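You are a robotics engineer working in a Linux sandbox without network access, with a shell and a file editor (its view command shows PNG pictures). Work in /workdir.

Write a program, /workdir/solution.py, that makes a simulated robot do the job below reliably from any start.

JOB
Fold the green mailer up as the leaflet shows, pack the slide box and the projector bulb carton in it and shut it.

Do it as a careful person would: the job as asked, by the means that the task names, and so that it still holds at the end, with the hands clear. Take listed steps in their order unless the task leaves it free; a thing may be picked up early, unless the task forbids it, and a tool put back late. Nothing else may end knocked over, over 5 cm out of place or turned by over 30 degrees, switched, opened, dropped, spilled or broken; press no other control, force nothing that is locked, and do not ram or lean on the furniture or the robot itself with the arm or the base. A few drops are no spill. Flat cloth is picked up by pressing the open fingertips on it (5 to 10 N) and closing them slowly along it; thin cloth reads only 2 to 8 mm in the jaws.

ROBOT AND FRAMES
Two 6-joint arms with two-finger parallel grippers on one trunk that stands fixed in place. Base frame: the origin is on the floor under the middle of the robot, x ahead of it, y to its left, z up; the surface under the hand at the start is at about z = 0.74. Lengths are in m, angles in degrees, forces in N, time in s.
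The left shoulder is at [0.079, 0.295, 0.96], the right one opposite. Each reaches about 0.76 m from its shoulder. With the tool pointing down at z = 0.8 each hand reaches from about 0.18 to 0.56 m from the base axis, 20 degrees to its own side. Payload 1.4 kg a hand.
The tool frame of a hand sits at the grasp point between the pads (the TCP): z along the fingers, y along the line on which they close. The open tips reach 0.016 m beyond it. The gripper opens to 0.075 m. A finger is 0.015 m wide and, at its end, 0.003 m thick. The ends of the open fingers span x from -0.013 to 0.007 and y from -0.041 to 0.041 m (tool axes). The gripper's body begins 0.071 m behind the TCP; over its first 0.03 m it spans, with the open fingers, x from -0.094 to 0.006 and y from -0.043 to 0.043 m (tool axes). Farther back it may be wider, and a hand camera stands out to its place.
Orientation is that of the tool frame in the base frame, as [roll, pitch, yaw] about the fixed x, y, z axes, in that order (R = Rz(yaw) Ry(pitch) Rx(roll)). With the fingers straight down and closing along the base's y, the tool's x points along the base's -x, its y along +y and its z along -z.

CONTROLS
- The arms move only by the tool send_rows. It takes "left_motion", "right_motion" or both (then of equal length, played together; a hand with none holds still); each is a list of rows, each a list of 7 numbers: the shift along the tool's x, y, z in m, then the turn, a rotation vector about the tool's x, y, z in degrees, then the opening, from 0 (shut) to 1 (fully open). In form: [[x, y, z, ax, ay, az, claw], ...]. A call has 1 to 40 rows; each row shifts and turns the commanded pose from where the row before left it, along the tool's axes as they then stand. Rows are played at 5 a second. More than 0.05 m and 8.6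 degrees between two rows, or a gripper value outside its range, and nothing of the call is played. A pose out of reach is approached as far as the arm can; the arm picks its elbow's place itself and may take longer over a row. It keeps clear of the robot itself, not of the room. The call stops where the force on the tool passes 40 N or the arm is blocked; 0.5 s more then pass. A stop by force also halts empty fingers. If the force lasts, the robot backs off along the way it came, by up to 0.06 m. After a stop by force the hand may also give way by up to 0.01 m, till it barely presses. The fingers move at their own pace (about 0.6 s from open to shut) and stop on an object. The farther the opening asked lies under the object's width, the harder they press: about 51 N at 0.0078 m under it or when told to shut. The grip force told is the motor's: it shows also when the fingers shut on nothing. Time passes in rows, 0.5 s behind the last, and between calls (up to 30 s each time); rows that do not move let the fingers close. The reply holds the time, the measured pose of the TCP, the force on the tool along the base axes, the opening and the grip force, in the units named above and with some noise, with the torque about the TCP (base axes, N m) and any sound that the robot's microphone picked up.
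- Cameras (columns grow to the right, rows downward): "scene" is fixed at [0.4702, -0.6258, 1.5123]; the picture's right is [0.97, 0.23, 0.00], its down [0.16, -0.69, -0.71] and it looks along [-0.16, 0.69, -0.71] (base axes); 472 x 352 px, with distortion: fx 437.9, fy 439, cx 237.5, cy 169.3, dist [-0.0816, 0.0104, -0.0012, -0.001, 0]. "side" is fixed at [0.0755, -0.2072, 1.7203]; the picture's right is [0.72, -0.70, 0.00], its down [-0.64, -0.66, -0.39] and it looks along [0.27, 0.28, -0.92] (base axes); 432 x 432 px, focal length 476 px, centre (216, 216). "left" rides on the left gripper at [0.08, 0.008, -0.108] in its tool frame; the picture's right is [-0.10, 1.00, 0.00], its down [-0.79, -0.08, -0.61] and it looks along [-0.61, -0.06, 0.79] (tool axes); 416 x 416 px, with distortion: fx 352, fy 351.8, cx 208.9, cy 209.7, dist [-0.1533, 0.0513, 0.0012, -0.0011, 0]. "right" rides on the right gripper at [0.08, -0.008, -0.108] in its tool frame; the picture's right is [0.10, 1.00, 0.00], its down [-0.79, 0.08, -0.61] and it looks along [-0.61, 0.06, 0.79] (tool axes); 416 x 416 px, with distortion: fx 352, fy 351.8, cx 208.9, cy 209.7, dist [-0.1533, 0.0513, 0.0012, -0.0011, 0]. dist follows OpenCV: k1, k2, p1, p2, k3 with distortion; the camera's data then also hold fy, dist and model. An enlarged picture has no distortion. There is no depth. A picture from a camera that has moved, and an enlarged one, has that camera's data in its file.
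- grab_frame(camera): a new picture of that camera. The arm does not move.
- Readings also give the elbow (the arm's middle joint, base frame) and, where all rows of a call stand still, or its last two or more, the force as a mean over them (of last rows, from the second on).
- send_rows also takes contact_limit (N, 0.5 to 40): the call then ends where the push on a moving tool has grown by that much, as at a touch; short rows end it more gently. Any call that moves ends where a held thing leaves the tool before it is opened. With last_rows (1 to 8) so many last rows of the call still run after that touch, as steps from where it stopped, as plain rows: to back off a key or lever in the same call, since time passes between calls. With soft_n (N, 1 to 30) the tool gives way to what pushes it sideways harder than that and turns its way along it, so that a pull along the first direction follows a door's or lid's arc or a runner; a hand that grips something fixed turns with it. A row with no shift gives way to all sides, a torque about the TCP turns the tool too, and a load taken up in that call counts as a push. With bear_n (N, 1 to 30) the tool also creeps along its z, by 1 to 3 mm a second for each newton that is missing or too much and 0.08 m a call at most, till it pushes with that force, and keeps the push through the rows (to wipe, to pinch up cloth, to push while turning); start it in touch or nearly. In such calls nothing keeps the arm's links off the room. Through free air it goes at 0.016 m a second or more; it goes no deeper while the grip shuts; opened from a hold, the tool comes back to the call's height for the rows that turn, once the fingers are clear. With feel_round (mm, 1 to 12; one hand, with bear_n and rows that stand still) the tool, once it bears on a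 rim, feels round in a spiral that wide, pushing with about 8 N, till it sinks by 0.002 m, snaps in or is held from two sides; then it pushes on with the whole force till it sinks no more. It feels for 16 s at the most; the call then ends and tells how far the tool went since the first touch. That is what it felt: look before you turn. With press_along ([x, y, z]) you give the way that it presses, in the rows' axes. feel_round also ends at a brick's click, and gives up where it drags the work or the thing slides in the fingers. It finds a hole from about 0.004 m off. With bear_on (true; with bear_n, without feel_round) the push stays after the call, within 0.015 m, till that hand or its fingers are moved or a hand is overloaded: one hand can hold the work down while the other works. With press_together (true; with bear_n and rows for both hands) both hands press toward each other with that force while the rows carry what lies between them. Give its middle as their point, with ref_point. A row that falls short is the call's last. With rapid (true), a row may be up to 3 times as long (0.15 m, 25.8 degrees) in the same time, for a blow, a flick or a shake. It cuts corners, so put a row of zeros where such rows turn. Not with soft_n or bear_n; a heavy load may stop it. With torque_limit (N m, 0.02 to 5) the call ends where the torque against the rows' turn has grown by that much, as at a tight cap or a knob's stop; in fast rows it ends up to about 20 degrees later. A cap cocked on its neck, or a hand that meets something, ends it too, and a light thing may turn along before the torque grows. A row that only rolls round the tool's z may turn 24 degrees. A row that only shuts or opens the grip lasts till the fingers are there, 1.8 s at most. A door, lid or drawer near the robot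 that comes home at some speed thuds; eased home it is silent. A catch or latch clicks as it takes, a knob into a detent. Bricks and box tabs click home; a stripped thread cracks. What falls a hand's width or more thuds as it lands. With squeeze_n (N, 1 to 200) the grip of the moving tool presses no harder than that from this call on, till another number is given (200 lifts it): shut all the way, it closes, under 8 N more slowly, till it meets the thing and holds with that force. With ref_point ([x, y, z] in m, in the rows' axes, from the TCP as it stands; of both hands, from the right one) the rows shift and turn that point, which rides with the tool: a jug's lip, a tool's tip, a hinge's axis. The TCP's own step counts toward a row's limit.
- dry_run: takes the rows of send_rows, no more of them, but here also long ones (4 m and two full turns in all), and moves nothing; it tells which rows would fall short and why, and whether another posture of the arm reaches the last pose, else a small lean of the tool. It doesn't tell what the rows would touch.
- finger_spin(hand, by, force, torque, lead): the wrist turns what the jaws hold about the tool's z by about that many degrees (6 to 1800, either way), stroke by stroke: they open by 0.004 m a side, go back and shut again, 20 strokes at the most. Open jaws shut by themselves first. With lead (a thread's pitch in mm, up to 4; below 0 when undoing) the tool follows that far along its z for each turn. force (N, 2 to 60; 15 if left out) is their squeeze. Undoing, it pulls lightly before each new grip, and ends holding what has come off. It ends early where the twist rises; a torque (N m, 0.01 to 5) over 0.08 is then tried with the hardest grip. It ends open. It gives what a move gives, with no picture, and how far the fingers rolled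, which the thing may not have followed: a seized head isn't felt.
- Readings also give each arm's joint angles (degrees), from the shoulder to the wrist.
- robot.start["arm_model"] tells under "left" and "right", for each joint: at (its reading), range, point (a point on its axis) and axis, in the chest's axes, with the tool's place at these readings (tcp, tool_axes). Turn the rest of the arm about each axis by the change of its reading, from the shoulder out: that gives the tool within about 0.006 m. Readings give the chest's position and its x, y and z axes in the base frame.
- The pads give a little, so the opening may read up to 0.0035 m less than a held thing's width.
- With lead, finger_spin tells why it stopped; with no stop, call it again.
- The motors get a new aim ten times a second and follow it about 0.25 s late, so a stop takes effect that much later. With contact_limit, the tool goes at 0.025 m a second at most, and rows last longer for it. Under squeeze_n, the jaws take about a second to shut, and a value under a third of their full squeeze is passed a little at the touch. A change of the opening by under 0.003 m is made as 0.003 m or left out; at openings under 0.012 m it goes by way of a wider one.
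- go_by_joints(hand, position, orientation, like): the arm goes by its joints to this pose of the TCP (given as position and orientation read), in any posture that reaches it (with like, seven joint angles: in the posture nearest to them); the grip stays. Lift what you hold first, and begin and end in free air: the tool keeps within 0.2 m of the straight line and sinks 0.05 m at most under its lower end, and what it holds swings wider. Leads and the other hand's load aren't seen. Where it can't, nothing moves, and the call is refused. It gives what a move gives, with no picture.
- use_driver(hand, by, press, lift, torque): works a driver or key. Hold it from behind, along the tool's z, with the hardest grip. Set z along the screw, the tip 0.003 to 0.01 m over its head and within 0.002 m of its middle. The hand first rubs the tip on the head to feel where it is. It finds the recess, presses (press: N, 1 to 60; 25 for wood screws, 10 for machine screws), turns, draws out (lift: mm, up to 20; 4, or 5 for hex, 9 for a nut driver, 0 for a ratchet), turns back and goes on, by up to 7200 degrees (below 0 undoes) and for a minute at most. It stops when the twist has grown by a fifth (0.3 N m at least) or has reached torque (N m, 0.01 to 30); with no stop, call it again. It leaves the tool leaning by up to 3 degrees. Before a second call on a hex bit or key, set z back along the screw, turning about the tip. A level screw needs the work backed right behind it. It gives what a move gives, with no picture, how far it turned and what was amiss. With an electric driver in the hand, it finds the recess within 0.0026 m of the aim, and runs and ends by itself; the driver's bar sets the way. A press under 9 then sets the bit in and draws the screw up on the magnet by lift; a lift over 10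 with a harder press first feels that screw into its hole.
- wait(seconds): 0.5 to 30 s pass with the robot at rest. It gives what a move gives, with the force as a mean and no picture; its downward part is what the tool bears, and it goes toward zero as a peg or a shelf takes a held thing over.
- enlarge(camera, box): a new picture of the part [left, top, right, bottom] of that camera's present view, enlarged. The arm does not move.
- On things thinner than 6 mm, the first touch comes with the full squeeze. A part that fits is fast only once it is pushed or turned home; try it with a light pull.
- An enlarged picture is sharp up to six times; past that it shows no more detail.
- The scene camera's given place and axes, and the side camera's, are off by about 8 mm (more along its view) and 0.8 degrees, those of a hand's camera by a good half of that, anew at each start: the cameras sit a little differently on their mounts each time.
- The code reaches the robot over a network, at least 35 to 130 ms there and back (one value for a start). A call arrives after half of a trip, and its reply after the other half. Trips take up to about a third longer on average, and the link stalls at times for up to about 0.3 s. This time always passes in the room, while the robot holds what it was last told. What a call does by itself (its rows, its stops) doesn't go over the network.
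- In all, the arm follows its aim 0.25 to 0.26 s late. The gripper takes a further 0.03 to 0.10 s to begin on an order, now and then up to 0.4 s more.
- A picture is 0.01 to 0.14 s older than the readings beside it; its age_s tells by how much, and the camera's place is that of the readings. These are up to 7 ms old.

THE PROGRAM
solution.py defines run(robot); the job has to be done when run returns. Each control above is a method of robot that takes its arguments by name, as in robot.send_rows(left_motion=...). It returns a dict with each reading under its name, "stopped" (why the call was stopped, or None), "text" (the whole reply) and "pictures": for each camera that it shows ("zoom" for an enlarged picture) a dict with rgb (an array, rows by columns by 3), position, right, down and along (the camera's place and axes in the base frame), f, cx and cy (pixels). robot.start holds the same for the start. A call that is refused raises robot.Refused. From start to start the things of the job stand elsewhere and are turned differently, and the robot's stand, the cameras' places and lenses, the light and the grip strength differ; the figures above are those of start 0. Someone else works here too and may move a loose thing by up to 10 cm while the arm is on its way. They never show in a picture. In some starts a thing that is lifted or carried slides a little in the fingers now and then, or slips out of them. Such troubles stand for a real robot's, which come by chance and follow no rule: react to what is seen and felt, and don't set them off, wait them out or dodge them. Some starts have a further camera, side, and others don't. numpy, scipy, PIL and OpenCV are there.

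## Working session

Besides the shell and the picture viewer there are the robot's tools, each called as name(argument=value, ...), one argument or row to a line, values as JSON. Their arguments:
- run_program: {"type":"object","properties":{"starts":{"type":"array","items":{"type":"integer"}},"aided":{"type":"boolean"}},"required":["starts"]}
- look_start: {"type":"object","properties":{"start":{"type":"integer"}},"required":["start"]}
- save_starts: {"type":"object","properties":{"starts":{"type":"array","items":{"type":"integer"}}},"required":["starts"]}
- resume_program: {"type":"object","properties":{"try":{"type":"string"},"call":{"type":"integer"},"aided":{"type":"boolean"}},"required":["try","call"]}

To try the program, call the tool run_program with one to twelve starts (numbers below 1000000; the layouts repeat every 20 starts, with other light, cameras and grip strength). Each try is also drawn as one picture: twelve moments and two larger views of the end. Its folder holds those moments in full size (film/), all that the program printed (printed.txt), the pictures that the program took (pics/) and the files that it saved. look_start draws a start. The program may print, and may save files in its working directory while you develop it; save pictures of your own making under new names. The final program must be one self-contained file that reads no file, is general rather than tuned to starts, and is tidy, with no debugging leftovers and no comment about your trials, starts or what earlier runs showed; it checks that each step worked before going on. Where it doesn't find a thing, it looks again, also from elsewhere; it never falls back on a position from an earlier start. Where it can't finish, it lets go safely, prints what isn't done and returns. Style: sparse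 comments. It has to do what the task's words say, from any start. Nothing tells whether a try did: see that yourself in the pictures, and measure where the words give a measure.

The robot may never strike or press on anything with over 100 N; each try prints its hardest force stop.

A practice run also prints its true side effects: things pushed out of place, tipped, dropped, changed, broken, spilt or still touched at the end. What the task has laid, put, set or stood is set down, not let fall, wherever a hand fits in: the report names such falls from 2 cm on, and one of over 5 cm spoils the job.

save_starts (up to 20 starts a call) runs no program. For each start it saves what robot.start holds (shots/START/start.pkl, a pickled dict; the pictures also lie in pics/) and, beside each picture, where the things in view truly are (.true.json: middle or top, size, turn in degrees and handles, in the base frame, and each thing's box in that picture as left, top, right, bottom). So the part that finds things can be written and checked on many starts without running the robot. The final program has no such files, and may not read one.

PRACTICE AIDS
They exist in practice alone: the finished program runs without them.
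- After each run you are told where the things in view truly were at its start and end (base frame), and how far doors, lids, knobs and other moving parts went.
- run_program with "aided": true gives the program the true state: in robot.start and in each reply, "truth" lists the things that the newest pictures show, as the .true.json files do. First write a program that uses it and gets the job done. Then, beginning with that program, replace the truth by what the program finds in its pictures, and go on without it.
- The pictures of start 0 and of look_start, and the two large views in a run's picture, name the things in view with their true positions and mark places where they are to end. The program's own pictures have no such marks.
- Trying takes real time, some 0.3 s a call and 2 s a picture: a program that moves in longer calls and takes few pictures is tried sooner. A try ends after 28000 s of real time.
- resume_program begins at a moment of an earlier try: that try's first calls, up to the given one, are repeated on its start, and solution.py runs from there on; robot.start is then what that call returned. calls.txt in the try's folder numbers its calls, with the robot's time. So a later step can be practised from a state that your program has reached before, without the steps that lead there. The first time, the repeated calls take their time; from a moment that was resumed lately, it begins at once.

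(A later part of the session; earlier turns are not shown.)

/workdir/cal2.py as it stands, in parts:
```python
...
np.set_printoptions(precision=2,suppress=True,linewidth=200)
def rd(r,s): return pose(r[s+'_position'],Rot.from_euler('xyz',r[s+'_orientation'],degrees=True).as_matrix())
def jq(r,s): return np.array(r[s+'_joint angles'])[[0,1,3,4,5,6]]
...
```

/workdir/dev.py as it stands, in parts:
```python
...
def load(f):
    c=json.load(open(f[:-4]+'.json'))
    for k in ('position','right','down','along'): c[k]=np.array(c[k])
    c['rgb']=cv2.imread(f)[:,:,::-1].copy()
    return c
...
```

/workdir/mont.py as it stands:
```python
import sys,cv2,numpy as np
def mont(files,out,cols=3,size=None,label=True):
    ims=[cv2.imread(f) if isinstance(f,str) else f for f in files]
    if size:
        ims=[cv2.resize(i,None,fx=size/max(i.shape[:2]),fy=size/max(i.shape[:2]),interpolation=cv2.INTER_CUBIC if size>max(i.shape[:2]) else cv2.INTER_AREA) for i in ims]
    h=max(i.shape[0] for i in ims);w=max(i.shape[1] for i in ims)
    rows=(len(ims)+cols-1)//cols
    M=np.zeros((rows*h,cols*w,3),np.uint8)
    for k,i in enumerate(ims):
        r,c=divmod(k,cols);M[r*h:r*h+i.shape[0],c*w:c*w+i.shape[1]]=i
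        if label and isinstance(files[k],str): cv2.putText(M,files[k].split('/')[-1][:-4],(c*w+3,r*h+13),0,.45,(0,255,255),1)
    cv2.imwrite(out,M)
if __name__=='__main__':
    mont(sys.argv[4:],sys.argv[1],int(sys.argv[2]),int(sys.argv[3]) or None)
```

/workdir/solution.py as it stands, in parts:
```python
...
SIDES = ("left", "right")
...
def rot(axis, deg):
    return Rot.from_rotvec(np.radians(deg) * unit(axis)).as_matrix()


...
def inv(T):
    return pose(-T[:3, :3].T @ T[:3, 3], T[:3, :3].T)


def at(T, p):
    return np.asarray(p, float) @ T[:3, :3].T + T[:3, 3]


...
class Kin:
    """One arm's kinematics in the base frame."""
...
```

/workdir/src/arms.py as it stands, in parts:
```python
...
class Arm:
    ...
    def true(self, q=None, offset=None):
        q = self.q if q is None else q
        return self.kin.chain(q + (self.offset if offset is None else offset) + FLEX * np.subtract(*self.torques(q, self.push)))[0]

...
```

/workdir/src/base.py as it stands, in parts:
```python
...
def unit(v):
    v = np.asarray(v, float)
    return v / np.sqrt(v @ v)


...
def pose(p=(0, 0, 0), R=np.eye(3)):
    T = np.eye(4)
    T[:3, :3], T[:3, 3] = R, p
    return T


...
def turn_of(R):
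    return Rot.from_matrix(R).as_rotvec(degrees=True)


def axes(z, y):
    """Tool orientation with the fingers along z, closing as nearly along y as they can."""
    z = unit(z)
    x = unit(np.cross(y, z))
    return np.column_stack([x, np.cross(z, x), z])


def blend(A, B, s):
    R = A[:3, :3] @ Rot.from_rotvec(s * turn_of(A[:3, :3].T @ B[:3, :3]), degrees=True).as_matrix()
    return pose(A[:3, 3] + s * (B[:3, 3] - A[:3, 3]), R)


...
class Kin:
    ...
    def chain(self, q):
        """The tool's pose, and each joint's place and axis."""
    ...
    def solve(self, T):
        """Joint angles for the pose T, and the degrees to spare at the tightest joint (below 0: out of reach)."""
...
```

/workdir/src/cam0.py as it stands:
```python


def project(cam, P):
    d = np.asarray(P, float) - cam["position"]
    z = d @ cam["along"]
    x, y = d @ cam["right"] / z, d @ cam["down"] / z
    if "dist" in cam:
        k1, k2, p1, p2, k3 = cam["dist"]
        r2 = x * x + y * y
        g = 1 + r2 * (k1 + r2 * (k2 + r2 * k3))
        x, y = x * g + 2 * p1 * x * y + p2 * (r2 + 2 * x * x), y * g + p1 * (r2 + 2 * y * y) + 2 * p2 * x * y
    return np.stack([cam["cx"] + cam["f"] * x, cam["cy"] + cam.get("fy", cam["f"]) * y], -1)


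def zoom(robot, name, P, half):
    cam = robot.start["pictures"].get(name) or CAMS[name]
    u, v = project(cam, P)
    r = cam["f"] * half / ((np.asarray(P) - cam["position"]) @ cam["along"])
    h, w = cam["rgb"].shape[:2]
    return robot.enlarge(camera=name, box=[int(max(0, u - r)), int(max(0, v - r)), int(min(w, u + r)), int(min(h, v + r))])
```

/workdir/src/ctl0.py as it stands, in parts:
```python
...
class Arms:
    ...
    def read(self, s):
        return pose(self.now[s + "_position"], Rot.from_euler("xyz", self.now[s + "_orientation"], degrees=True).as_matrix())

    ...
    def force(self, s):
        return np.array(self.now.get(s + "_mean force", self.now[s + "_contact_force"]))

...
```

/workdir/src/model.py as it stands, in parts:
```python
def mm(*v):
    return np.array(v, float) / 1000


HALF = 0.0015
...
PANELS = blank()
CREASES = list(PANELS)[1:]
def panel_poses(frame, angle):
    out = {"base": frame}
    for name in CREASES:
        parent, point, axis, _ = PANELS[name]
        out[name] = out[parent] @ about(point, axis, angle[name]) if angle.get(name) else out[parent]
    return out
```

```bash
cd /workdir; cat exp.py b.sh show.sh; cat dry2.py | head -60; cat dev.py; ls runs; ls v; ls shots/18 shots/18/pics; ls runs/026_start18
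```

```text
def main(robot):
    setup(robot); restore('024_start18')
    u=172; W='left lid wing'; R=axes(tilt(Y,0)+.8*X,Y)
    def arc(r,a,t=0):
        c,s=np.cos(np.radians(a)),np.sin(np.radians(a))
        return [u,72+r*c-t*s,r*s+t*c]
    def F(a,n,t):
        c,s=np.cos(np.radians(a)),np.sin(np.radians(a))
        return (0,-n*c-t*s,-n*s+t*c)
    A.go(right=G([165,-55,1.5],axes(tilt(Y,50),Y),push=(0,0,-15)))
    A.go(left=[G([u,120,80],R),G([u,40,80],R),G(arc(45,125),R)])
    for a,h in ((70,10),(45,0),(45,10),(20,10),(2,0),(2,10)):
        A.go(left=[G(arc(45,b,3),R) for b in range(110,a,-10)]+[G(arc(45,a,3),R,push=F(a,0,-1.5))],hold=2); x=ang(W); f=M[:3,:3].T@A['left'].force
        if h: A.take(robot.wait(seconds=h))
        y=ang(W)
        A.go(left=[G(arc(45,b,6),R) for b in range(a,125,15)]); z=ang(W)
        print(a,h,x,y,z,f3(f,1))
cat src/base.py src/model.py src/arms.py src/cam0.py src/aid.py pre.py exp.py > solution.py
#!/bin/bash
# show.sh cols size n : montage of last n pics of last run
d=$(ls -d runs/* | tail -1); date +%T
python3 mont.py v/a.png $1 $2 $(ls $d/pics/*.png | tail -$3)
import pickle
exec(open('src/base.py').read())
from scipy.spatial import cKDTree
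from scipy.spatial.distance import cdist
st=pickle.load(open('shots/18/start.pkl','rb'))
K={s:Kin(st['arm_model'][s],pose(st['chest position'])) for s in SIDES}
S1,S2=pickle.load(open('v/dry.pkl','rb'))
def line(a,b,r,step=8):
    a,b=np.array(a,float),np.array(b,float); n=max(2,int(np.linalg.norm(b-a)/step)+1)
    return np.c_[np.linspace(a,b,n),np.full(n,r)]
def hand(gap,sign):
    P={}
    f=[]
    for z,x0 in ((15,-5),(10,-11),(4,-17),(-3,-24),(-11,-32),(-20,-41),(-30,-52),(-40,-66),(-52,-96)):
        t=2.5+.28*(16-z); r=t/2
        for s in (1,-1): f.append(line([6-r,s*(gap/2+r),z],[x0+r,s*(gap/2+r),z],r))
    P['finger']=np.vstack(f)
    P['rail']=np.vstack([line([-84,y,-74],[-8,y,-74],14,12) for y in (-30,-10,10,30)])
    P['box']=line([-85,-5,-97],[-85,5,-97],12)
    P['cyl']=line([-44,0,-100],[-44,0,-170],29,15)
    P['stalk']=line([-15,0,-122],[80,8*sign,-122],6)
    P['cam']=line([88,8*sign,-121],[88,8*sign,-121],17)
    return {k:v/1000 for k,v in P.items()}
def body(s,T):
    k=K[s]; q,m=k.solve(T,k.q0,80); F,p,a=k.chain(q)
    P={n:np.c_[at(T,v[:,:3]),v[:,3]] for n,v in hand(0,1 if s=='left' else -1).items()}
    w=at(T,[-.044,0,-.166])
    P['m5']=line(w*1e3,(w+a[4]*.042)*1e3,30,15)/1e3
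    P['j4']=line(p[3]*1e3,p[4]*1e3,32,15)/1e3
    P['fore']=line(p[2]*1e3,p[3]*1e3,32,15)/1e3
    P['upper']=line(p[1]*1e3,p[2]*1e3,35,15)/1e3
    return P,q,p,a
if __name__=='__main__':
    import collections
    P,q,p,a=body('left',S2[0][0]); T=S2[0][0]; print((at(inv(T),p)*1000).round(),q.round(), (a@T[:3,:3]).round(2))
    R=collections.defaultdict(list)
    for T,B in S2:
        a=body('left',T)[0]; b=body('right',B)[0]
        d={(i,j):(cdist(a[i][:,:3],b[j][:,:3])-a[i][:,3:]-b[j][:,3]).min() for i in a for j in b}
        k=min(d,key=d.get); R[tuple(sorted(k))].append(d[k]*1000)
    for k,v in sorted(R.items(),key=lambda kv:-len(kv[1])): print(k,len(v),np.percentile(v,[0,25,50,75,100]).round())
    def sd(P,lo,hi):
        d=np.maximum(lo-P[:,:3],P[:,:3]-hi); return (np.linalg.norm(np.maximum(d,0),axis=1)+np.minimum(d.max(1),0)-P[:,3]).min()
    Bs=[body('left',T)[0] for T in S1]
    def res(x): return [min(sd(v,np.array([-.3,-.5,x[1]]),np.array([x[0],.5,x[2]])) for k,v in b.items() if k!='upper')-x[3] for b in Bs]
    r=least_squares(res,[.15,.8,.85,.01],loss='soft_l1',f_scale=.003,diff_step=1e-3); print(r.x,np.percentile(r.fun*1000,[0,5,25,50,75,95,100]).round())
import json,glob,os,sys,pickle
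exec(open('/workdir/src/base.py').read())
def load(f):
    c=json.load(open(f[:-4]+'.json'))
    for k in ('position','right','down','along'): c[k]=np.array(c[k])
    c['rgb']=cv2.imread(f)[:,:,::-1].copy()
    return c
def lastrun(): return sorted(glob.glob('/workdir/runs/*'))[-1]
002_start0
003_start0
004_start0
005_start15
006_start18
007_start18
008_start18
009_start18
010_start18
011_start15
011_start18
012_start18
013_start18
014_start18
015_start18
016_start18
017_start18
018_start18
019_start18
020_start18
021_start18
021_start3
022_start18
023_start18
024_start18
025_start18
026_start18
a.png
b.png
c.txt
cal_011_start15.pkl
cal_011_start18.pkl
dry.pkl
scene.png
side.png
shots/18:
pics
start.pkl

shots/18/pics:
000_left.json
000_left.png
000_left.true.json
000_right.json
000_right.png
000_right.true.json
000_scene.json
000_scene.png
000_scene.true.json
000_side.json
000_side.png
000_side.true.json
calls.txt
film
film.png
log.pkl
printed.txt
solution.py
```

View /workdir/start0/pics/000_scene.png

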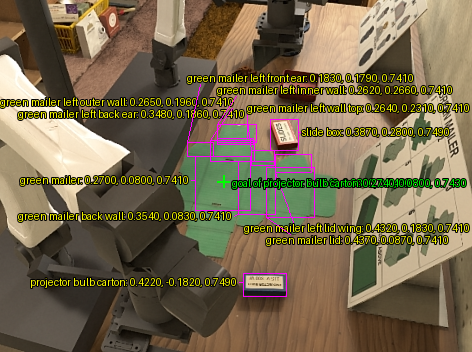

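```bash
cd /workdir; cat lay.py; python3 - <<'E'
import json,glob
for n in (0,7):
    seen={}
    for f in glob.glob(f'shots/{n}/pics/*.true.json'):
        for t in json.load(open(f))['things']: seen[t['name']]=t
    for k,t in seen.items():
        if not k.startswith('green mailer '): print(n,{a:b for a,b in t.items() if a not in('box',)})
E
```

```text
import json,glob,pickle
exec(open('src/base.py').read()); exec(open('src/model.py').read()); exec(open('src/cam0.py').read())
from mont import mont
def things(s):
    T={}
    for f in glob.glob(f'shots/{s}/pics/*.true.json'):
        for t in [t for t in json.load(open(f))['things'] if 'centre' in t]: T[t['name']+str(t['centre'])]=t
    return list(T.values())
if __name__=='__main__':
  ims=[]
  for s in range(20):
    st=pickle.load(open(f'shots/{s}/start.pkl','rb')); k=260
    xs=np.arange(.85,0,-1/k); ys=np.arange(.6,-.6,-1/k); yy,xx=np.meshgrid(ys,xs)
    c=st['pictures']['side']; uv=project(c,np.stack([xx,yy,0*xx+.74],-1)).astype(np.float32)
    im=cv2.remap(c['rgb'][...,::-1].copy(),uv[...,0],uv[...,1],cv2.INTER_LINEAR)
    px=lambda P:np.c_[(.6-P[:,1])*k,(.85-P[:,0])*k].round().astype(np.int32)
    for t in things(s):
        if t['name'].startswith('green mailer '): continue
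        if t['name']=='green mailer':
            M=pose(t['centre'],rot(Z,t['yaw']+90))
            for n,p in PANELS.items(): cv2.polylines(im,[px(at(M,np.c_[p[3],0*p[3][:,0]]))],True,(0,255,0))
            cv2.putText(im,f"{s}: {t['centre'][0]} {t['centre'][1]} {t['yaw']+90:.0f}",(2,12),0,.4,(0,255,255))
        elif 'size' in t:
            a,b=t['size'][:2]; P=at(pose(t['centre'],rot(Z,t['yaw'])),[[a/2,b/2,0],[-a/2,b/2,0],[-a/2,-b/2,0],[a/2,-b/2,0]])
            cv2.polylines(im,[px(P)],True,(0,0,255) if 'slide' in t['name'] else (255,100,0) if 'carton' in t['name'] else (255,255,255))
            if 'leaflet' in t['name']: print(s,t['centre'],t['size'],t['yaw'])
    cv2.line(im,*map(tuple,px(np.array([[.16,.4],[.16,-.4]])).tolist()),(255,0,255))
    ims.append(im)
  mont(ims,'v/a.png',5)
0 {'name': 'green mailer', 'centre': [0.27, 0.08, 0.741], 'size': [0.166, 0.103, 0.003], 'yaw': -87.0, 'tilt': 0, 'foot_top_z': [0.74, 0.743]}
0 {'name': 'slide box', 'centre': [0.387, 0.28, 0.749], 'size': [0.1, 0.054, 0.019], 'yaw': 113.0, 'tilt': 0, 'foot_top_z': [0.74, 0.759]}
0 {'name': 'projector bulb carton', 'centre': [0.422, -0.182, 0.749], 'size': [0.085, 0.04, 0.019], 'yaw': -169.0, 'tilt': 0, 'foot_top_z': [0.74, 0.759]}
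0 {'name': 'cartridge fuse', 'centre': [0.319, -0.48, 0.761], 'size': [0.051, 0.014, 0.014], 'yaw': -90.0, 'tilt': 8, 'foot_top_z': [0.753, 0.769]}
0 {'name': 'main plug', 'centre': [0.39, -0.48, 0.772], 'size': [0.043, 0.043, 0.044], 'yaw': -90.0, 'tilt': 0, 'foot_top_z': [0.75, 0.794]}
0 {'name': 'fuse parts board', 'centre': [0.3, -0.48, 0.752], 'size': [0.116, 0.25, 0.024], 'yaw': -90.0, 'tilt': 0, 'foot_top_z': [0.74, 0.764]}
7 {'name': 'green mailer', 'centre': [0.281, 0.054, 0.741], 'size': [0.166, 0.103, 0.003], 'yaw': -128.0, 'tilt': 0, 'foot_top_z': [0.74, 0.743]}
7 {'name': 'slide box', 'centre': [0.606, 0.294, 0.749], 'size': [0.1, 0.054, 0.019], 'yaw': -17.0, 'tilt': 0, 'foot_top_z': [0.74, 0.759]}
7 {'name': 'projector bulb carton', 'centre': [0.473, -0.245, 0.749], 'size': [0.085, 0.04, 0.019], 'yaw': -37.0, 'tilt': 0, 'foot_top_z': [0.74, 0.759]}
7 {'name': 'cartridge fuse', 'centre': [0.321, -0.48, 0.761], 'size': [0.051, 0.014, 0.014], 'yaw': -90.0, 'tilt': 8, 'foot_top_z': [0.753, 0.769]}
7 {'name': 'main plug', 'centre': [0.44, -0.48, 0.772], 'size': [0.043, 0.043, 0.044], 'yaw': -90.0, 'tilt': 0, 'foot_top_z': [0.75, 0.794]}
7 {'name': 'fuse parts board', 'centre': [0.35, -0.48, 0.752], 'size': [0.116, 0.25, 0.024], 'yaw': -90.0, 'tilt': 0, 'foot_top_z': [0.74, 0.764]}
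7 {'name': 'worn impeller', 'centre': [0.27, 0.56, 0.753], 'size': [0.076, 0.076, 0.026], 'yaw': -90.0, 'tilt': 0, 'foot_top_z': [0.74, 0.766]}
7 {'name': 'knurled panel nut', 'centre': [0.26, -0.451, 0.755], 'size': [0.024, 0.024, 0.015], 'yaw': -90.0, 'tilt': 0, 'foot_top_z': [0.748, 0.763]}
7 {'name': 'pump strainer', 'centre': [0.375, 0.75, 0.904], 'size': [0.146, 0.146, 0.05], 'yaw': -90.0, 'tilt': 0, 'foot_top_z': [0.879, 0.929]}
7 {'name': 'pump housing', 'centre': [0.384, 0.742, 0.869], 'size': [0.142, 0.124, 0.052], 'yaw': -90.0, 'tilt': 0, 'foot_top_z': [0.843, 0.895]}
7 {'name': 'pump gasket', 'centre': [0.375, 0.75, 0.841], 'size': [0.112, 0.112, 0.003], 'yaw': -90.0, 'tilt': 0, 'foot_top_z': [0.84, 0.843]}
7 {'name': 'scrap tray', 'centre': [0.45, 0.515, 0.754], 'size': [0.125, 0.115, 0.028], 'yaw': -90.0, 'tilt': 0, 'foot_top_z': [0.74, 0.768]}
7 {'name': 'pump motor', 'centre': [0.375, 0.75, 0.828], 'size': [0.148, 0.148, 0.175], 'yaw': -90.0, 'tilt': 0, 'foot_top_z': [0.74, 0.915]}
```

```bash
cd /workdir; OMP_NUM_THREADS=1 python3 lay.py
```

```text
9 [0.689, -0.63, 0.873] [0.42, 0.193, 0.265] -90.0
```

View /workdir/v/a.png

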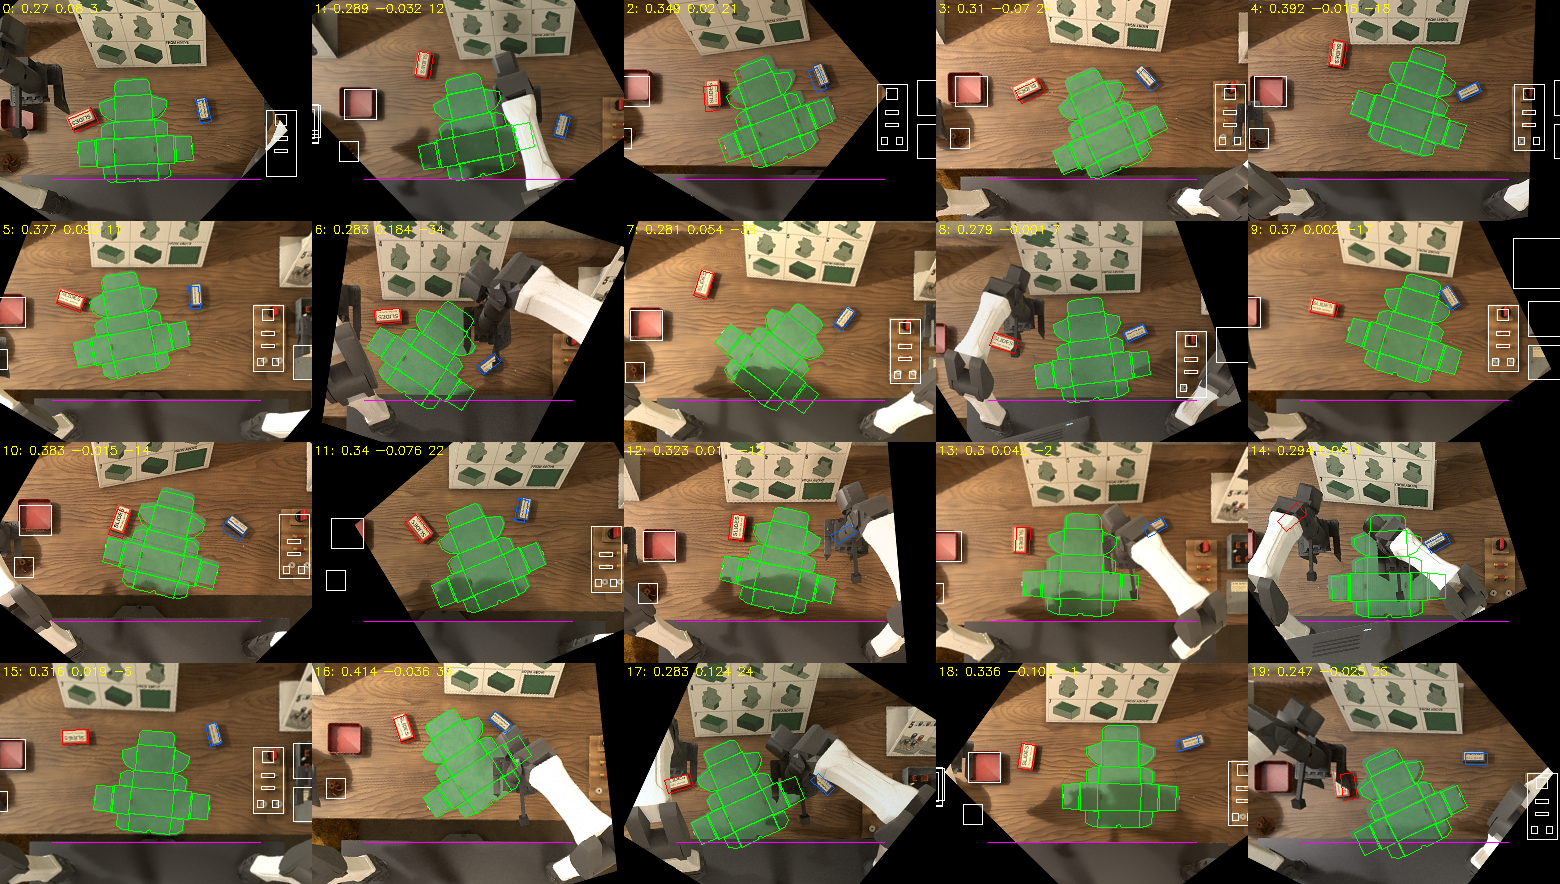

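```bash
cd /workdir
cat > src/arms.py <<'E'


STIFF = np.array([80.0, 80, 80, 10, 10, 10])
FLEX = np.array([0, 0.01, 0.16, 0.33, 0, 0])
SLACK = np.array([0.13, 0.36, 0.16, 0.2, 0.23, 0.17])
FULL = 0.075
TIP = mm(0, 0, 16)


class Trouble(Exception):
    pass


class Arm:
    """One arm: turns true poses into commands, and readings into true poses."""

    def __init__(self, side, start):
        self.side = side
        self.kin = Kin(start["arm_model"][side], np.array(start["chest position"]))
        self.offset, self.mount, self.push = np.zeros(6), np.eye(4), np.zeros(3)
        self.update(start)
        self.gap = self.opening
        self.resync()

    def resync(self):
        self.push, self.way, self.trim = np.zeros(3), np.zeros(6), np.zeros(6)
        self.cmd, self.aim = self.read, self.true()
        self.aim_q = self.kin.solve(self.aim)[0]

    def update(self, reply):
        s = self.side
        self.read = pose(reply[s + "_position"], Rot.from_euler("xyz", reply[s + "_orientation"], degrees=True).as_matrix())
        self.q = self.kin.solve(self.read)[0]
        self.force = np.array(reply.get(s + "_mean force", reply[s + "_contact_force"]))
        self.opening = reply[s + "_finger_gap"]

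    def torques(self, q, push):
        """Joint torques from the arm's weight, and from a push at the fingertips."""
        F, p, a = self.kin.chain(q)
        centres = np.array([p[0], (p[1] + p[2]) / 2, (p[2] + p[3]) / 2, p[4], p[5], at(F, [-0.04, 0, -0.08])])
        weights = 9.81 * np.array([0, 1.2, 1.0, 0.5, 0.4, 0.7])
        moment = np.cumsum((weights[:, None] * centres)[::-1], 0)[::-1] - np.cumsum(weights[::-1])[::-1, None] * p
        return (a * np.cross(moment, -Z)).sum(1), np.cross(a, at(F, [0, 0, 0.012]) - p) @ push

    def true_q(self):
        return self.q + self.offset + FLEX * np.subtract(*self.torques(self.q, self.push))

    def true(self):
        return self.kin.chain(self.true_q())[0]

    def row(self, T, gap, push):
        """The row that takes the tool to the true pose T, where it pushes with that force."""
        q, spare = self.kin.solve(T)
        if spare < 0:
            raise Trouble(f"the {self.side} hand cannot reach {T[:3, 3].round(3)} ({q.round()})")
        self.way = np.clip(self.way + (q - self.aim_q) / 0.08, -1, 1)
        weight, load = self.torques(q, push)
        cmd = self.kin.chain(q - self.offset - FLEX * (weight - load) + np.degrees(load / STIFF) + SLACK * self.way + self.trim)[0]
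        D = inv(self.cmd) @ cmd
        self.aim, self.aim_q, self.gap, self.push, self.cmd = T, q, gap, push, cmd
        return [*map(float, D[:3, 3]), *map(float, turn_of(D[:3, :3])), float(np.clip(gap / FULL, 0, 1))]


class Goal:
    """A tool pose, an opening and a push; what is None stays. The point tip of the tool goes there in a line."""

    def __init__(self, T=None, gap=None, push=None, tip=TIP):
        self.T, self.gap, self.push, self.tip = T, gap, push, tip


class Arms:
    def __init__(self, robot):
        self.robot, self.now = robot, robot.start
        self.arm = {s: Arm(s, robot.start) for s in SIDES}

    def __getitem__(self, side):
        return self.arm[side]

    def take(self, reply):
        self.now = reply
        for a in self.arm.values():
            a.update(reply)

    def wait(self, seconds):
        self.take(self.robot.wait(seconds=seconds))

    def go(self, paths, step=0.03, turn=7.5, rest=0, **options):
        """Moves the hands through their lists of goals, in step with each other."""
        paths = {s: p if isinstance(p, list) else [p] for s, p in paths.items()}
        rows = {s: [] for s in paths}
        for k in range(max(map(len, paths.values()))):
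            legs, n = {}, 1
            for s, path in paths.items():
                a, g = self[s], path[k] if k < len(path) else Goal()
                A, B = a.aim @ pose(g.tip), (a.aim if g.T is None else g.T) @ pose(g.tip)
                legs[s] = (A, B, pose(-g.tip), np.r_[a.gap, a.push],
                           np.r_[a.gap if g.gap is None else g.gap, a.push if g.push is None else g.push])
                n = max(n, np.linalg.norm(B[:3, 3] - A[:3, 3]) / step, np.linalg.norm(turn_of(A[:3, :3].T @ B[:3, :3])) / turn,
                        np.linalg.norm(legs[s][4][1:] - a.push) / 5)
            for f in np.linspace(0, 1, int(np.ceil(n - 1e-6)) + 1)[1:]:
                for s, (A, B, back, old, new) in legs.items():
                    mix = old + f * (new - old)
                    rows[s].append(self[s].row(blend(A, B, f) @ back, mix[0], mix[1:]))
        for r in rows.values():
            r += [[0.0] * 6 + r[-1][6:]] * rest
        if any(np.linalg.norm(r[:3]) > 0.049 or np.linalg.norm(r[3:6]) > 8.5 for rs in rows.values() for r in rs):
            options["rapid"] = True
        for i in range(0, len(next(iter(rows.values()))), 40):
            self.take(self.robot.send_rows(**{s + "_motion": r[i:i + 40] for s, r in rows.items()}, **options))
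            short = [line for line in self.now["text"].split("\n") if "short" in line]
            if short or self.now["stopped"]:
                for s in rows:
                    self[s].resync()
                raise Trouble(f"a move ended early: {self.now['stopped'] or short[0]}")
E
cat > src/devkit.py <<'E'


import pickle, glob, os
CAL = {18: {'left': [0.81, 0.56, -1.57, 1.56, 4.57, -1.37], 'right': [1.22, -0.5, -0.09, -1.26, 1.27, -0.28]},
       15: {'left': [-0.53, -0.36, -0.32, -1.53, -0.05, -1.85], 'right': [-0.09, -0.51, 0.12, -3.15, -1.98, -2.06]}}


class Counted:
    def __init__(self, robot, n=0):
        self.robot, self.n, self.start, self.Refused, self.truth, self.time = robot, n, robot.start, robot.Refused, robot.start.get('truth', []), robot.start['time']

    def __getattr__(self, name):
        def call(**k):
            self.n += 1
            r = getattr(self.robot, name)(**k)
            self.truth, self.time = r.get('truth', self.truth), r.get('time', self.time)
            return r
        return call


def nick(n):
    n = n.replace("green mailer", "").replace("wall", "").replace("flap", "").strip()
    return "".join(w[0].upper() if w in ("left", "right") else w[:2] for w in n.split())


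def true_frame():
    for t in RB.truth:
        if t["name"] == "green mailer":
            return pose([*t["centre"][:2], 0.7415], rot(Z, (t["yaw"] + 180) % 180 - 90))


def angles():
    s = " ".join(f"{nick(t['name'])}={t['now']:.0f}" for t in sorted(RB.truth, key=lambda t: t["name"]) if "now" in t and t["name"].startswith("green") and abs(t["now"]) > 0.6)
    m = [t for t in RB.truth if t["name"] == "green mailer"]
    return s + (f" | {m[0]['centre']} y{(m[0]['yaw']+180)%180-90:.0f} t{m[0]['tilt']}" if m else "")


def f3(v, k=1000):
    return "[" + " ".join(f"{x*k:.0f}" for x in v) + "]"


def log(tag, s=None):
    if s is None:
        return print(tag, angles())
    a, Mi = JOB.arms[s], inv(JOB.frame)
    print(tag, s[0], f3(at(Mi @ a.aim, TIP)), 'e', f3(at(Mi @ a.true(), TIP) - at(Mi @ a.aim, TIP)), f3(Mi[:3, :3] @ turn_of(a.true()[:3, :3] @ a.aim[:3, :3].T), 1),
          f'g{a.opening*1000:.1f}', angles())


def peek(p=(0, 0, 40), h=.2, cam='scene'):
    c = CAMS[cam]
    P = at(JOB.frame, np.array(p) / 1000)
    u, v = project(c, P)
    r = c["f"] * h / ((P - c["position"]) @ c["along"])
    H, W = c["rgb"].shape[:2]
    return RB.enlarge(camera=cam, box=[int(max(0, u - r)), int(max(0, v - r)), int(min(W, u + r)), int(min(H, v + r))])


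def save(name):
    arms = JOB.arms
    robot, now, jr = arms.robot, arms.now, JOB.robot
    arms.robot = JOB.robot = arms.now = None
    pickle.dump((RB.n, RB.time, name, CAMS, {k: v for k, v in JOB.__dict__.items() if k != 'arms'},
                 {s: {k: v for k, v in arms[s].__dict__.items() if k != 'kin'} for s in SIDES}, MODEL), open(f'ck_{name}.pkl', 'wb'))
    arms.robot, arms.now, JOB.robot = robot, now, jr
    print(f'== {name} done at call {RB.n}, t={RB.time:.0f}')


def begin(robot, cls):
    """Returns the name of the last stage that is done."""
    global RB, JOB, CAMS, MODEL
    done = None
    if robot.start['time'] > 0:
        best = None
        for f in sorted(glob.glob('/workdir/runs/*/ck_*.pkl'), reverse=True):
            ck = pickle.load(open(f, 'rb'))
            if abs(ck[1] - robot.start['time']) < 0.02 and all(np.abs(ck[5][s]['read'][:3, 3] - robot.start[s + '_position']).max() < 5e-4 for s in SIDES):
                best = ck
                break
        n, _, done, CAMS, job, arms, MODEL = best
        robot.start['arm_model'] = MODEL
        RB = Counted(robot, n)
        JOB = cls(RB)
        JOB.__dict__.update({k: v for k, v in job.items() if k != 'robot'})
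        for s in SIDES:
            JOB.arms[s].__dict__.update(arms[s])
    else:
        RB, CAMS, MODEL = Counted(robot), robot.start['pictures'], robot.start['arm_model']
        JOB = cls(RB)
    return done
E
cat > clr.py <<'E'
import pickle
for f in ('base','model','arms'): exec(open(f'/workdir/src/{f}.py').read())
from scipy.spatial.distance import cdist
st=pickle.load(open('/workdir/shots/18/start.pkl','rb'))
K={s:Kin(st['arm_model'][s],np.array(st['chest position'])) for s in SIDES}
def line(a,b,r,step=8):
    a,b=np.array(a,float),np.array(b,float); n=max(2,int(np.linalg.norm(b-a)/step)+1)
    return np.c_[np.linspace(a,b,n),np.full(n,r)]
import functools
@functools.lru_cache(None)
def hand(gap,sign):
    P={}; f=[]; t0=[]
    for z,x0 in ((15,-5),(10,-11),(4,-17),(-3,-24),(-11,-32),(-20,-41),(-30,-52),(-40,-66),(-52,-96)):
        r=(2.5+.28*(16-z))/2
        for s in (1,-1): (t0 if z>5 else f).append(line([6-r,s*(gap/2+r),z],[x0+r,s*(gap/2+r),z],r))
    P['tip']=np.vstack(t0); P['finger']=np.vstack(f)
    w=max(44,gap/2+27)
    P['rail']=np.vstack([line([-91,y,z],[-1,y,z],7,10) for y in np.linspace(-37,37,7) for z in (-67,-81)]+[line([-91,s*(w-5),-65],[-1,s*(w-5),-65],5,10) for s in (1,-1)])
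    P['box']=line([-85,-5,-97],[-85,5,-97],12)
    P['cyl']=line([-44,0,-100],[-44,0,-170],29,15)
    P['cam']=np.vstack([line([-15,0,-122],[80,8*sign,-122],6),line([88,8*sign,-121],[88,8*sign,-121],18)])
    return {k:v/1000 for k,v in P.items()}
def body(s,T,gap):
    k=K[s]; q,m=k.solve(T); F,p,a=k.chain(q)
    P={n:np.c_[at(T,v[:,:3]),v[:,3]] for n,v in hand(round(gap*1000),1 if s=='left' else -1).items()}
    w=at(T,[-.044,0,-.166])
    P['m5']=line(w*1e3,(w+a[4]*.042)*1e3,30,15)/1e3
    P['j4']=line(p[3]*1e3,p[4]*1e3,32,15)/1e3
    P['fore']=line(p[2]*1e3,p[3]*1e3,32,15)/1e3
    return P,q,m
def poly_d(Q,O):
    A,B=O,np.roll(O,-1,0); E=B-A; D=Q[:,None]-A
    t=np.clip((D*E).sum(2)/(E*E).sum(1),0,1); d=np.linalg.norm(D-t[...,None]*E,axis=2).min(1)
    c=((A[:,1]>Q[:,1:])!=(B[:,1]>Q[:,1:]))&(Q[:,:1]<A[:,0]+(Q[:,1:]-A[:,1])*E[:,0]/np.where(E[:,1]==0,1e-12,E[:,1]))
    return np.where(c.sum(1)%2,0,d)
def dists(P,frame,ang):
    out={}; names=list(P); S=np.vstack([P[n] for n in names]); idx=np.cumsum([0]+[len(P[n]) for n in names[:-1]])
    def put(k,d):
        for n,v in zip(names,np.minimum.reduceat(d-S[:,3],idx)): out[n,k]=v*1000
    for k,T in panel_poses(frame,ang).items():
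        if abs(T[2,2]-1)<1e-6 and T[2,3]<.742: continue
        Q=at(inv(T),S[:,:3]); put(k,np.hypot(poly_d(Q[:,:2],PANELS[k][3]),Q[:,2])-HALF)
    put('table',S[:,2]-.743)
    d=np.maximum(np.array([-1,-1,.80])-S[:,:3],S[:,:3]-[.16,1,.89]); put('plate',np.linalg.norm(np.maximum(d,0),axis=1)+np.minimum(d.max(1),0))
    return out
def report(tag,frame,ang,hands,below=12,skip=('tip',)):
    B={}; s=tag
    for side,(T,gap) in hands.items():
        P,q,m=body(side,T,gap); B[side]=P; d=dists(P,frame,ang)
        s+=f" | {side[0]} q{q.round().astype(int).tolist()} sp{m:.0f} "+" ".join(f"{a}/{b.replace('left ','L').replace('right ','R')}:{v:.0f}" for (a,b),v in sorted(d.items(),key=lambda kv:kv[1]) if v<below and a not in skip)
    if len(B)==2:
        d={(i,j):(cdist(a[:,:3],b[:,:3])-a[:,3:]-b[:,3]).min()*1000 for i,a in B['left'].items() for j,b in B['right'].items()}
        k=min(d,key=d.get); s+=f" | LR {k[0]}/{k[1]}:{d[k]:.0f}"
    print(s)
E
cat > src/tools.py <<'E'


MIRROR = np.diag([1.0, -1, 1, 1])


def other(side):
    return SIDES[1 - SIDES.index(side)]


def lean(out, near=0.0, closing=Y):
    """A left hand's orientation: from upright its wrist leans to the left by out and toward the robot by near."""
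    return axes(-(rot(X, -out) @ rot(Y, -near) @ Z), closing)


def placed(p, R, tip=TIP):
    """The tool pose that has its point tip at p, which is in mm."""
    return pose(mm(*p) - R @ tip, R)


def sided(side, T):
    return T if side == "left" else MIRROR @ T @ MIRROR
E
cat > d1.py <<'E'
exec(open('clr.py').read()); exec(open('src/tools.py').read())
def grip(th,lid,om,beta=13,u=180,v=82):
    W=panel_poses(np.eye(4),{'back':th,'lid':lid,'left wing':om})['left wing']
    return W@placed((u,v,0),axes(-(rot(Z,-beta)@Y),-Z*-1))
for x in (.29,.38):
  M=pose([x,.03,.7415])
  H=M@sided('right',placed((-42,30,1.5),lean(45,10,X)))
  for th,lid,om in ((18,9,15),(45,-18,15),(87,-60,15),(120,-60,10),(150,-60,0),(150,-45,0),(86,-35,10)):
    report(f'{x} {th} {lid} {om}',M,{'back':th,'lid':lid,'left wing':om},{'left':(M@grip(th,lid,om),.003),'right':(H,0)})
print(grip(0,0,0).round(2), lean(0,0,X).round(2), lean(0,0,Y).round(2))
E
OMP_NUM_THREADS=1 python3 d1.py
```

```text
0.29 18 9 15 | l q[1, 56, 101, 35, 19, 143] sp-25 finger/Lwing:-0 rail/table:2 | r q[53, 26, 152, -41, 73, -27] sp23 finger/table:3 m5/plate:8 | LR rail/finger:208
0.29 45 -18 15 | l q[1, 49, 107, 36, 19, 143] sp-25 finger/Lwing:-0 | r q[53, 26, 152, -41, 73, -27] sp23 finger/table:3 m5/plate:8 | LR finger/rail:196
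0.29 87 -60 15 | l q[1, 40, 120, 31, 19, 144] sp-26 finger/Lwing:-0 | r q[53, 26, 152, -41, 73, -27] sp23 finger/table:3 m5/plate:8 | LR tip/rail:161
0.29 120 -60 10 | l q[1, 33, 144, -6, 16, 131] sp-13 finger/Lwing:-0 | r q[53, 26, 152, -41, 73, -27] sp23 finger/table:3 m5/plate:8 | LR tip/rail:121
0.29 150 -60 0 | l q[0, 41, 146, -7, 13, 90] sp11 finger/Lwing:-0 | r q[53, 26, 152, -41, 73, -27] sp23 finger/table:3 rail/lid:7 rail/Rwing:7 rail/tuck:7 m5/plate:8 | LR tip/finger:95
0.29 150 -45 0 | l q[0, 42, 153, -31, 13, 90] sp11 finger/Lwing:-0 rail/table:8 | r q[53, 26, 152, -41, 73, -27] sp23 rail/lid:-8 rail/Rwing:-8 rail/tuck:-6 finger/table:3 cyl/Rwing:4 finger/lid:5 cyl/lid:5 cyl/tuck:7 m5/plate:8 j4/tuck:9 box/tuck:9 finger/tuck:10 | LR tip/finger:91
0.29 86 -35 10 | l q[1, 37, 129, 14, 16, 130] sp-12 finger/Lwing:-0 | r q[53, 26, 152, -41, 73, -27] sp23 finger/table:3 m5/plate:8 | LR tip/rail:148
0.38 18 9 15 | l q[1, 71, 66, 55, 20, 143] sp-25 finger/Lwing:-0 rail/table:2 | r q[40, 32, 135, -27, 65, -37] sp40 finger/table:3 | LR rail/finger:208
0.38 45 -18 15 | l q[1, 64, 74, 54, 20, 143] sp-25 finger/Lwing:-0 | r q[40, 32, 135, -27, 65, -37] sp40 finger/table:3 | LR finger/rail:196
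0.38 87 -60 15 | l q[1, 53, 92, 47, 20, 143] sp-25 finger/Lwing:-0 | r q[40, 32, 135, -27, 65, -37] sp40 finger/table:3 | LR tip/rail:161
0.38 120 -60 10 | l q[1, 42, 120, 9, 16, 130] sp-12 finger/Lwing:-0 | r q[40, 32, 135, -27, 65, -37] sp40 finger/table:3 | LR tip/rail:121
0.38 150 -60 0 | l q[0, 47, 123, 10, 13, 90] sp11 finger/Lwing:-0 | r q[40, 32, 135, -27, 65, -37] sp40 finger/table:3 rail/lid:7 rail/Rwing:7 rail/tuck:7 | LR tip/finger:95
0.38 150 -45 0 | l q[0, 45, 132, -12, 13, 90] sp11 finger/Lwing:-0 rail/table:8 | r q[40, 32, 135, -27, 65, -37] sp40 rail/lid:-8 rail/Rwing:-8 rail/tuck:-6 finger/table:3 cyl/Rwing:4 finger/lid:5 cyl/lid:5 cyl/tuck:7 box/tuck:9 j4/tuck:10 finger/tuck:10 | LR tip/finger:91
0.38 86 -35 10 | l q[1, 48, 103, 29, 16, 130] sp-12 finger/Lwing:-0 | r q[40, 32, 135, -27, 65, -37] sp40 finger/table:3 | LR tip/rail:148
[[ 0.97  0.   -0.22  0.18]
 [-0.22  0.   -0.97  0.1 ]
 [ 0.    1.    0.    0.  ]
 [ 0.    0.    0.    1.  ]] [[ 0.  1. -0.]
 [ 1.  0. -0.]
 [ 0.  0. -1.]] [[-1.  0. -0.]
 [ 0.  1. -0.]
 [ 0. -0. -1.]]
```

```bash
cd /workdir; sed -i 's/-Z\*-1/-Z/' d1.py; sed -i 's/for x in (.29,.38)/for x in (.29,.36)/; $d' d1.py; OMP_NUM_THREADS=1 python3 d1.py | cut -c1-150
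```

```text
0.29 18 9 15 | l q[3, 62, 76, 48, 19, -30] sp17 finger/Lwing:-0 | r q[53, 26, 152, -41, 73, -27] sp23 finger/table:3 m5/plate:8 | LR tip/rail:218
0.29 45 -18 15 | l q[3, 55, 83, 47, 19, -30] sp17 finger/Lwing:-0 | r q[53, 26, 152, -41, 73, -27] sp23 finger/table:3 m5/plate:8 | LR tip/rail:198
0.29 87 -60 15 | l q[4, 45, 98, 41, 19, -29] sp17 finger/Lwing:-0 | r q[53, 26, 152, -41, 73, -27] sp23 finger/table:3 m5/plate:8 | LR tip/rail:161
0.29 120 -60 10 | l q[4, 21, 135, 4, 17, -37] sp15 finger/Lwing:-0 | r q[53, 26, 152, -41, 73, -27] sp23 finger/table:3 m5/plate:8 | LR tip/rail:121
0.29 150 -60 0 | l q[5, 15, 153, -8, 14, -68] sp12 finger/Lwing:-0 | r q[53, 26, 152, -41, 73, -27] sp23 finger/table:3 rail/lid:7 rail/Rwing:7 rail/t
0.29 150 -45 0 | l q[6, 12, 166, -35, 16, -68] sp9 finger/Lwing:-0 | r q[53, 26, 152, -41, 73, -27] sp23 rail/lid:-8 rail/Rwing:-8 rail/tuck:-6 finger
0.29 86 -35 10 | l q[4, 31, 115, 23, 17, -39] sp15 finger/Lwing:-0 | r q[53, 26, 152, -41, 73, -27] sp23 finger/table:3 m5/plate:8 | LR tip/rail:148
0.36 18 9 15 | l q[3, 86, 26, 75, 19, -32] sp2 finger/Lwing:-0 | r q[42, 30, 139, -30, 66, -35] sp36 finger/table:3 | LR tip/rail:218
0.36 45 -18 15 | l q[3, 74, 45, 68, 19, -31] sp17 finger/Lwing:-0 | r q[42, 30, 139, -30, 66, -35] sp36 finger/table:3 | LR tip/rail:198
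0.36 87 -60 15 | l q[3, 59, 71, 56, 19, -30] sp17 finger/Lwing:-0 | r q[42, 30, 139, -30, 66, -35] sp36 finger/table:3 | LR tip/rail:161
0.36 120 -60 10 | l q[4, 32, 115, 14, 17, -40] sp15 finger/Lwing:-0 | r q[42, 30, 139, -30, 66, -35] sp36 finger/table:3 | LR tip/rail:121
0.36 150 -60 0 | l q[4, 25, 134, 4, 14, -73] sp12 finger/Lwing:-0 | r q[42, 30, 139, -30, 66, -35] sp36 finger/table:3 rail/lid:7 rail/Rwing:7 rail/tu
0.36 150 -45 0 | l q[4, 20, 148, -20, 15, -73] sp13 finger/Lwing:-0 | r q[42, 30, 139, -30, 66, -35] sp36 rail/lid:-8 rail/Rwing:-8 rail/tuck:-6 finge
0.36 86 -35 10 | l q[3, 44, 93, 35, 17, -41] sp15 finger/Lwing:-0 | r q[42, 30, 139, -30, 66, -35] sp36 finger/table:3 | LR tip/rail:148
```

```bash
cd /workdir; cat > src/job.py <<'E'


def pad(gap):
    """The inner corner of the outer finger's tip, as a point of a left hand."""
    return np.array([0, gap / 2, 0.016])


class Job:
    def __init__(self, robot):
        self.robot, self.arms = robot, Arms(robot)
        self.frame = np.eye(4)
        self.angle = dict.fromkeys(CREASES, 0.0)

    def goal(self, side, T, gap=None, push=(0, 0, 0), tip=TIP):
        """A goal given for the left hand in the mailer's frame; the right hand takes its mirror image."""
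        flip = np.array([1, 1 if side == "left" else -1, 1])
        return Goal(self.frame @ sided(side, T), gap, self.frame[:3, :3] @ (flip * push), flip * tip)

    def point(self, side, p, R, gap=None, push=(0, 0, 0), tip=TIP):
        return self.goal(side, placed(p, R, tip), gap, push, tip)

    def move(self, side, *goals, **options):
        self.arms.go({side: list(goals)}, **options)

    def hold(self, side, u, v, R, force=20):
        self.move(side, self.point(side, (u, v, 40), R, 0))
        self.move(side, self.point(side, (u, v, 2), R), self.point(side, (u, v, 2), R, push=(0, 0, -force)), step=0.015)

    def rise(self, side, height=0.05):
        a = self.arms[side]
        self.move(side, Goal(a.aim, push=np.zeros(3)), Goal(pose(Z * height) @ a.aim))

    def drag(self, side, target):
        R = lean(0)
        self.move(side, self.point(side, (0, 0, 60), R, FULL))
        self.move(side, self.point(side, (0, 0, 2), R), self.point(side, (0, 0, 2), R, push=(0, 0, -7)), step=0.015)
        a = self.arms[side]
        grip = inv(self.frame) @ a.true()
        way = target[:3, 3] - self.frame[:3, 3]
        T = target @ inv(self.frame) @ a.aim
        self.move(side, Goal(push=3 * unit(way) - 7 * Z), Goal(T), Goal(push=-7 * Z), step=0.015, turn=4)
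        self.rise(side)

    def pry(self, side, u, v, reach, inward, R, gap=0.04):
        """Lifts a flat flap by the friction of one pad on its edge, so that it stays a little off the table."""
        edge, inward, tip = np.array([u, v, 0.0]), np.array(inward, float), pad(gap)
        start = edge - 9 * inward
        self.move(side, self.point(side, start + 30 * Z, R, gap, tip=tip))
        self.move(side, self.point(side, start, R, push=-2 * Z, tip=tip), self.point(side, edge, R, push=3.5 * inward - 2 * Z, tip=tip),
                  self.point(side, edge, R, push=3.5 * inward, tip=tip), step=0.008)
        log('pry0', side)
        arc = []
        for a in np.radians(np.arange(4, 29, 4)):
            radial, across = inward * np.cos(a) - Z * np.sin(a), inward * np.sin(a) + Z * np.cos(a)
            arc.append(self.point(side, edge + reach * (inward - radial), R, push=3.5 * radial + across * a, tip=tip))
        self.move(side, *arc, rest=10)
        log('pry1', side)
        self.move(side, self.point(side, edge + reach * (inward - radial) - 15 * inward, R, tip=tip), self.point(side, start + 10 * Z, R, tip=tip))
        log('pry2', side)

    def survey(self):
        for s in SIDES:
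            self.arms[s].offset = np.array(CAL[18][s])
            self.arms[s].resync()
        self.frame = true_frame()

    def see(self):
        peek()
        self.frame = true_frame()

    def square(self):
        self.drag("right", pose([0.31, -0.02, 0.7415]))
        self.see()
        log('dragged')

    def lift_wing(self):
        self.hold("right", 150, 40, lean(40, 15, X))
        self.pry("left", 176, 128, 56, -Y, lean(28))
        self.rise("right", 0.04)
        self.hold("right", -42, 30, lean(45, 5, X))
        log('held', 'right')

    def back_wall(self):
        gap = 0.034

        def grip(wall, lid, wing, v=82, opening=0.0, slant=13):
            P = panel_poses(np.eye(4), {"back": wall, "lid": lid, "left wing": wing})["left wing"]
            return P @ placed((180, v, -1.5 if opening else 0), axes(-(rot(Z, -slant) @ Y), -Z), pad(opening))

        tip, R = pad(gap), lean(55)
        self.move("left", self.point("left", (176, 138, 15), R, gap, tip=tip))
        self.move("left", self.point("left", (176, 136, 0.5), R, push=-2 * Z, tip=tip), self.point("left", (176, 114, 0.5), R, push=-2 * Z - 2.5 * Y, tip=tip), step=0.008)
        log('under', 'left')
        self.move("left", self.goal("left", grip(18, 9, 15, 110, gap, 5), tip=tip), self.goal("left", grip(18, 9, 15, 82, gap), tip=tip), step=0.01, turn=4)
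        log('in', 'left')
        peek((150, 80, 40))
        self.move("left", self.goal("left", grip(18, 9, 15), 0), rest=5, step=0.004)
        log('pinched', 'left')
        path = [(18, 9, 15), (45, -18, 15), (87, -60, 15), (120, -60, 10), (150, -60, 0)]
        for a, b in zip(path, path[1:]):
            goals = []
            for k in np.linspace(a, b, 8)[1:]:
                w = np.radians(k[0])
                f = (0.16 * 0.45 * w + 0.14 * min(1, max(0, -k[1] / 25))) / 0.065
                goals.append(self.goal("left", grip(*k), push=f * np.array([-np.sin(w), 0, np.cos(w)])))
            self.move("left", *goals)
            log(str(b), 'left')
        peek()
        self.arms.wait(10)
        log('waited', 'left')
        self.move("left", *[self.goal("left", grip(*k)) for k in np.linspace(path[-1], (86, -35, 10), 10)[1:]])
        log('back', 'left')
        self.move("left", self.goal("left", grip(86, -35, 10), 0.02), self.goal("left", grip(86, -35, 10, 150), 0.02), step=0.015)
        peek()
        log('free', 'left')

    STAGES = "survey square lift_wing back_wall".split()


def run(robot):
    done = begin(robot, Job)
    stages = Job.STAGES[Job.STAGES.index(done) + 1:] if done else Job.STAGES
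    try:
        for name in stages:
            getattr(JOB, name)()
            save(name)
    except Trouble as e:
        print("TROUBLE", e)
        peek()
        log('end')
E
echo 'cat src/base.py src/model.py src/arms.py src/tools.py src/cam0.py src/devkit.py src/job.py > solution.py' > b.sh; sh b.sh; python3 -m pyflakes solution.py 2>/dev/null | head -3
```

```text
(no output)
```

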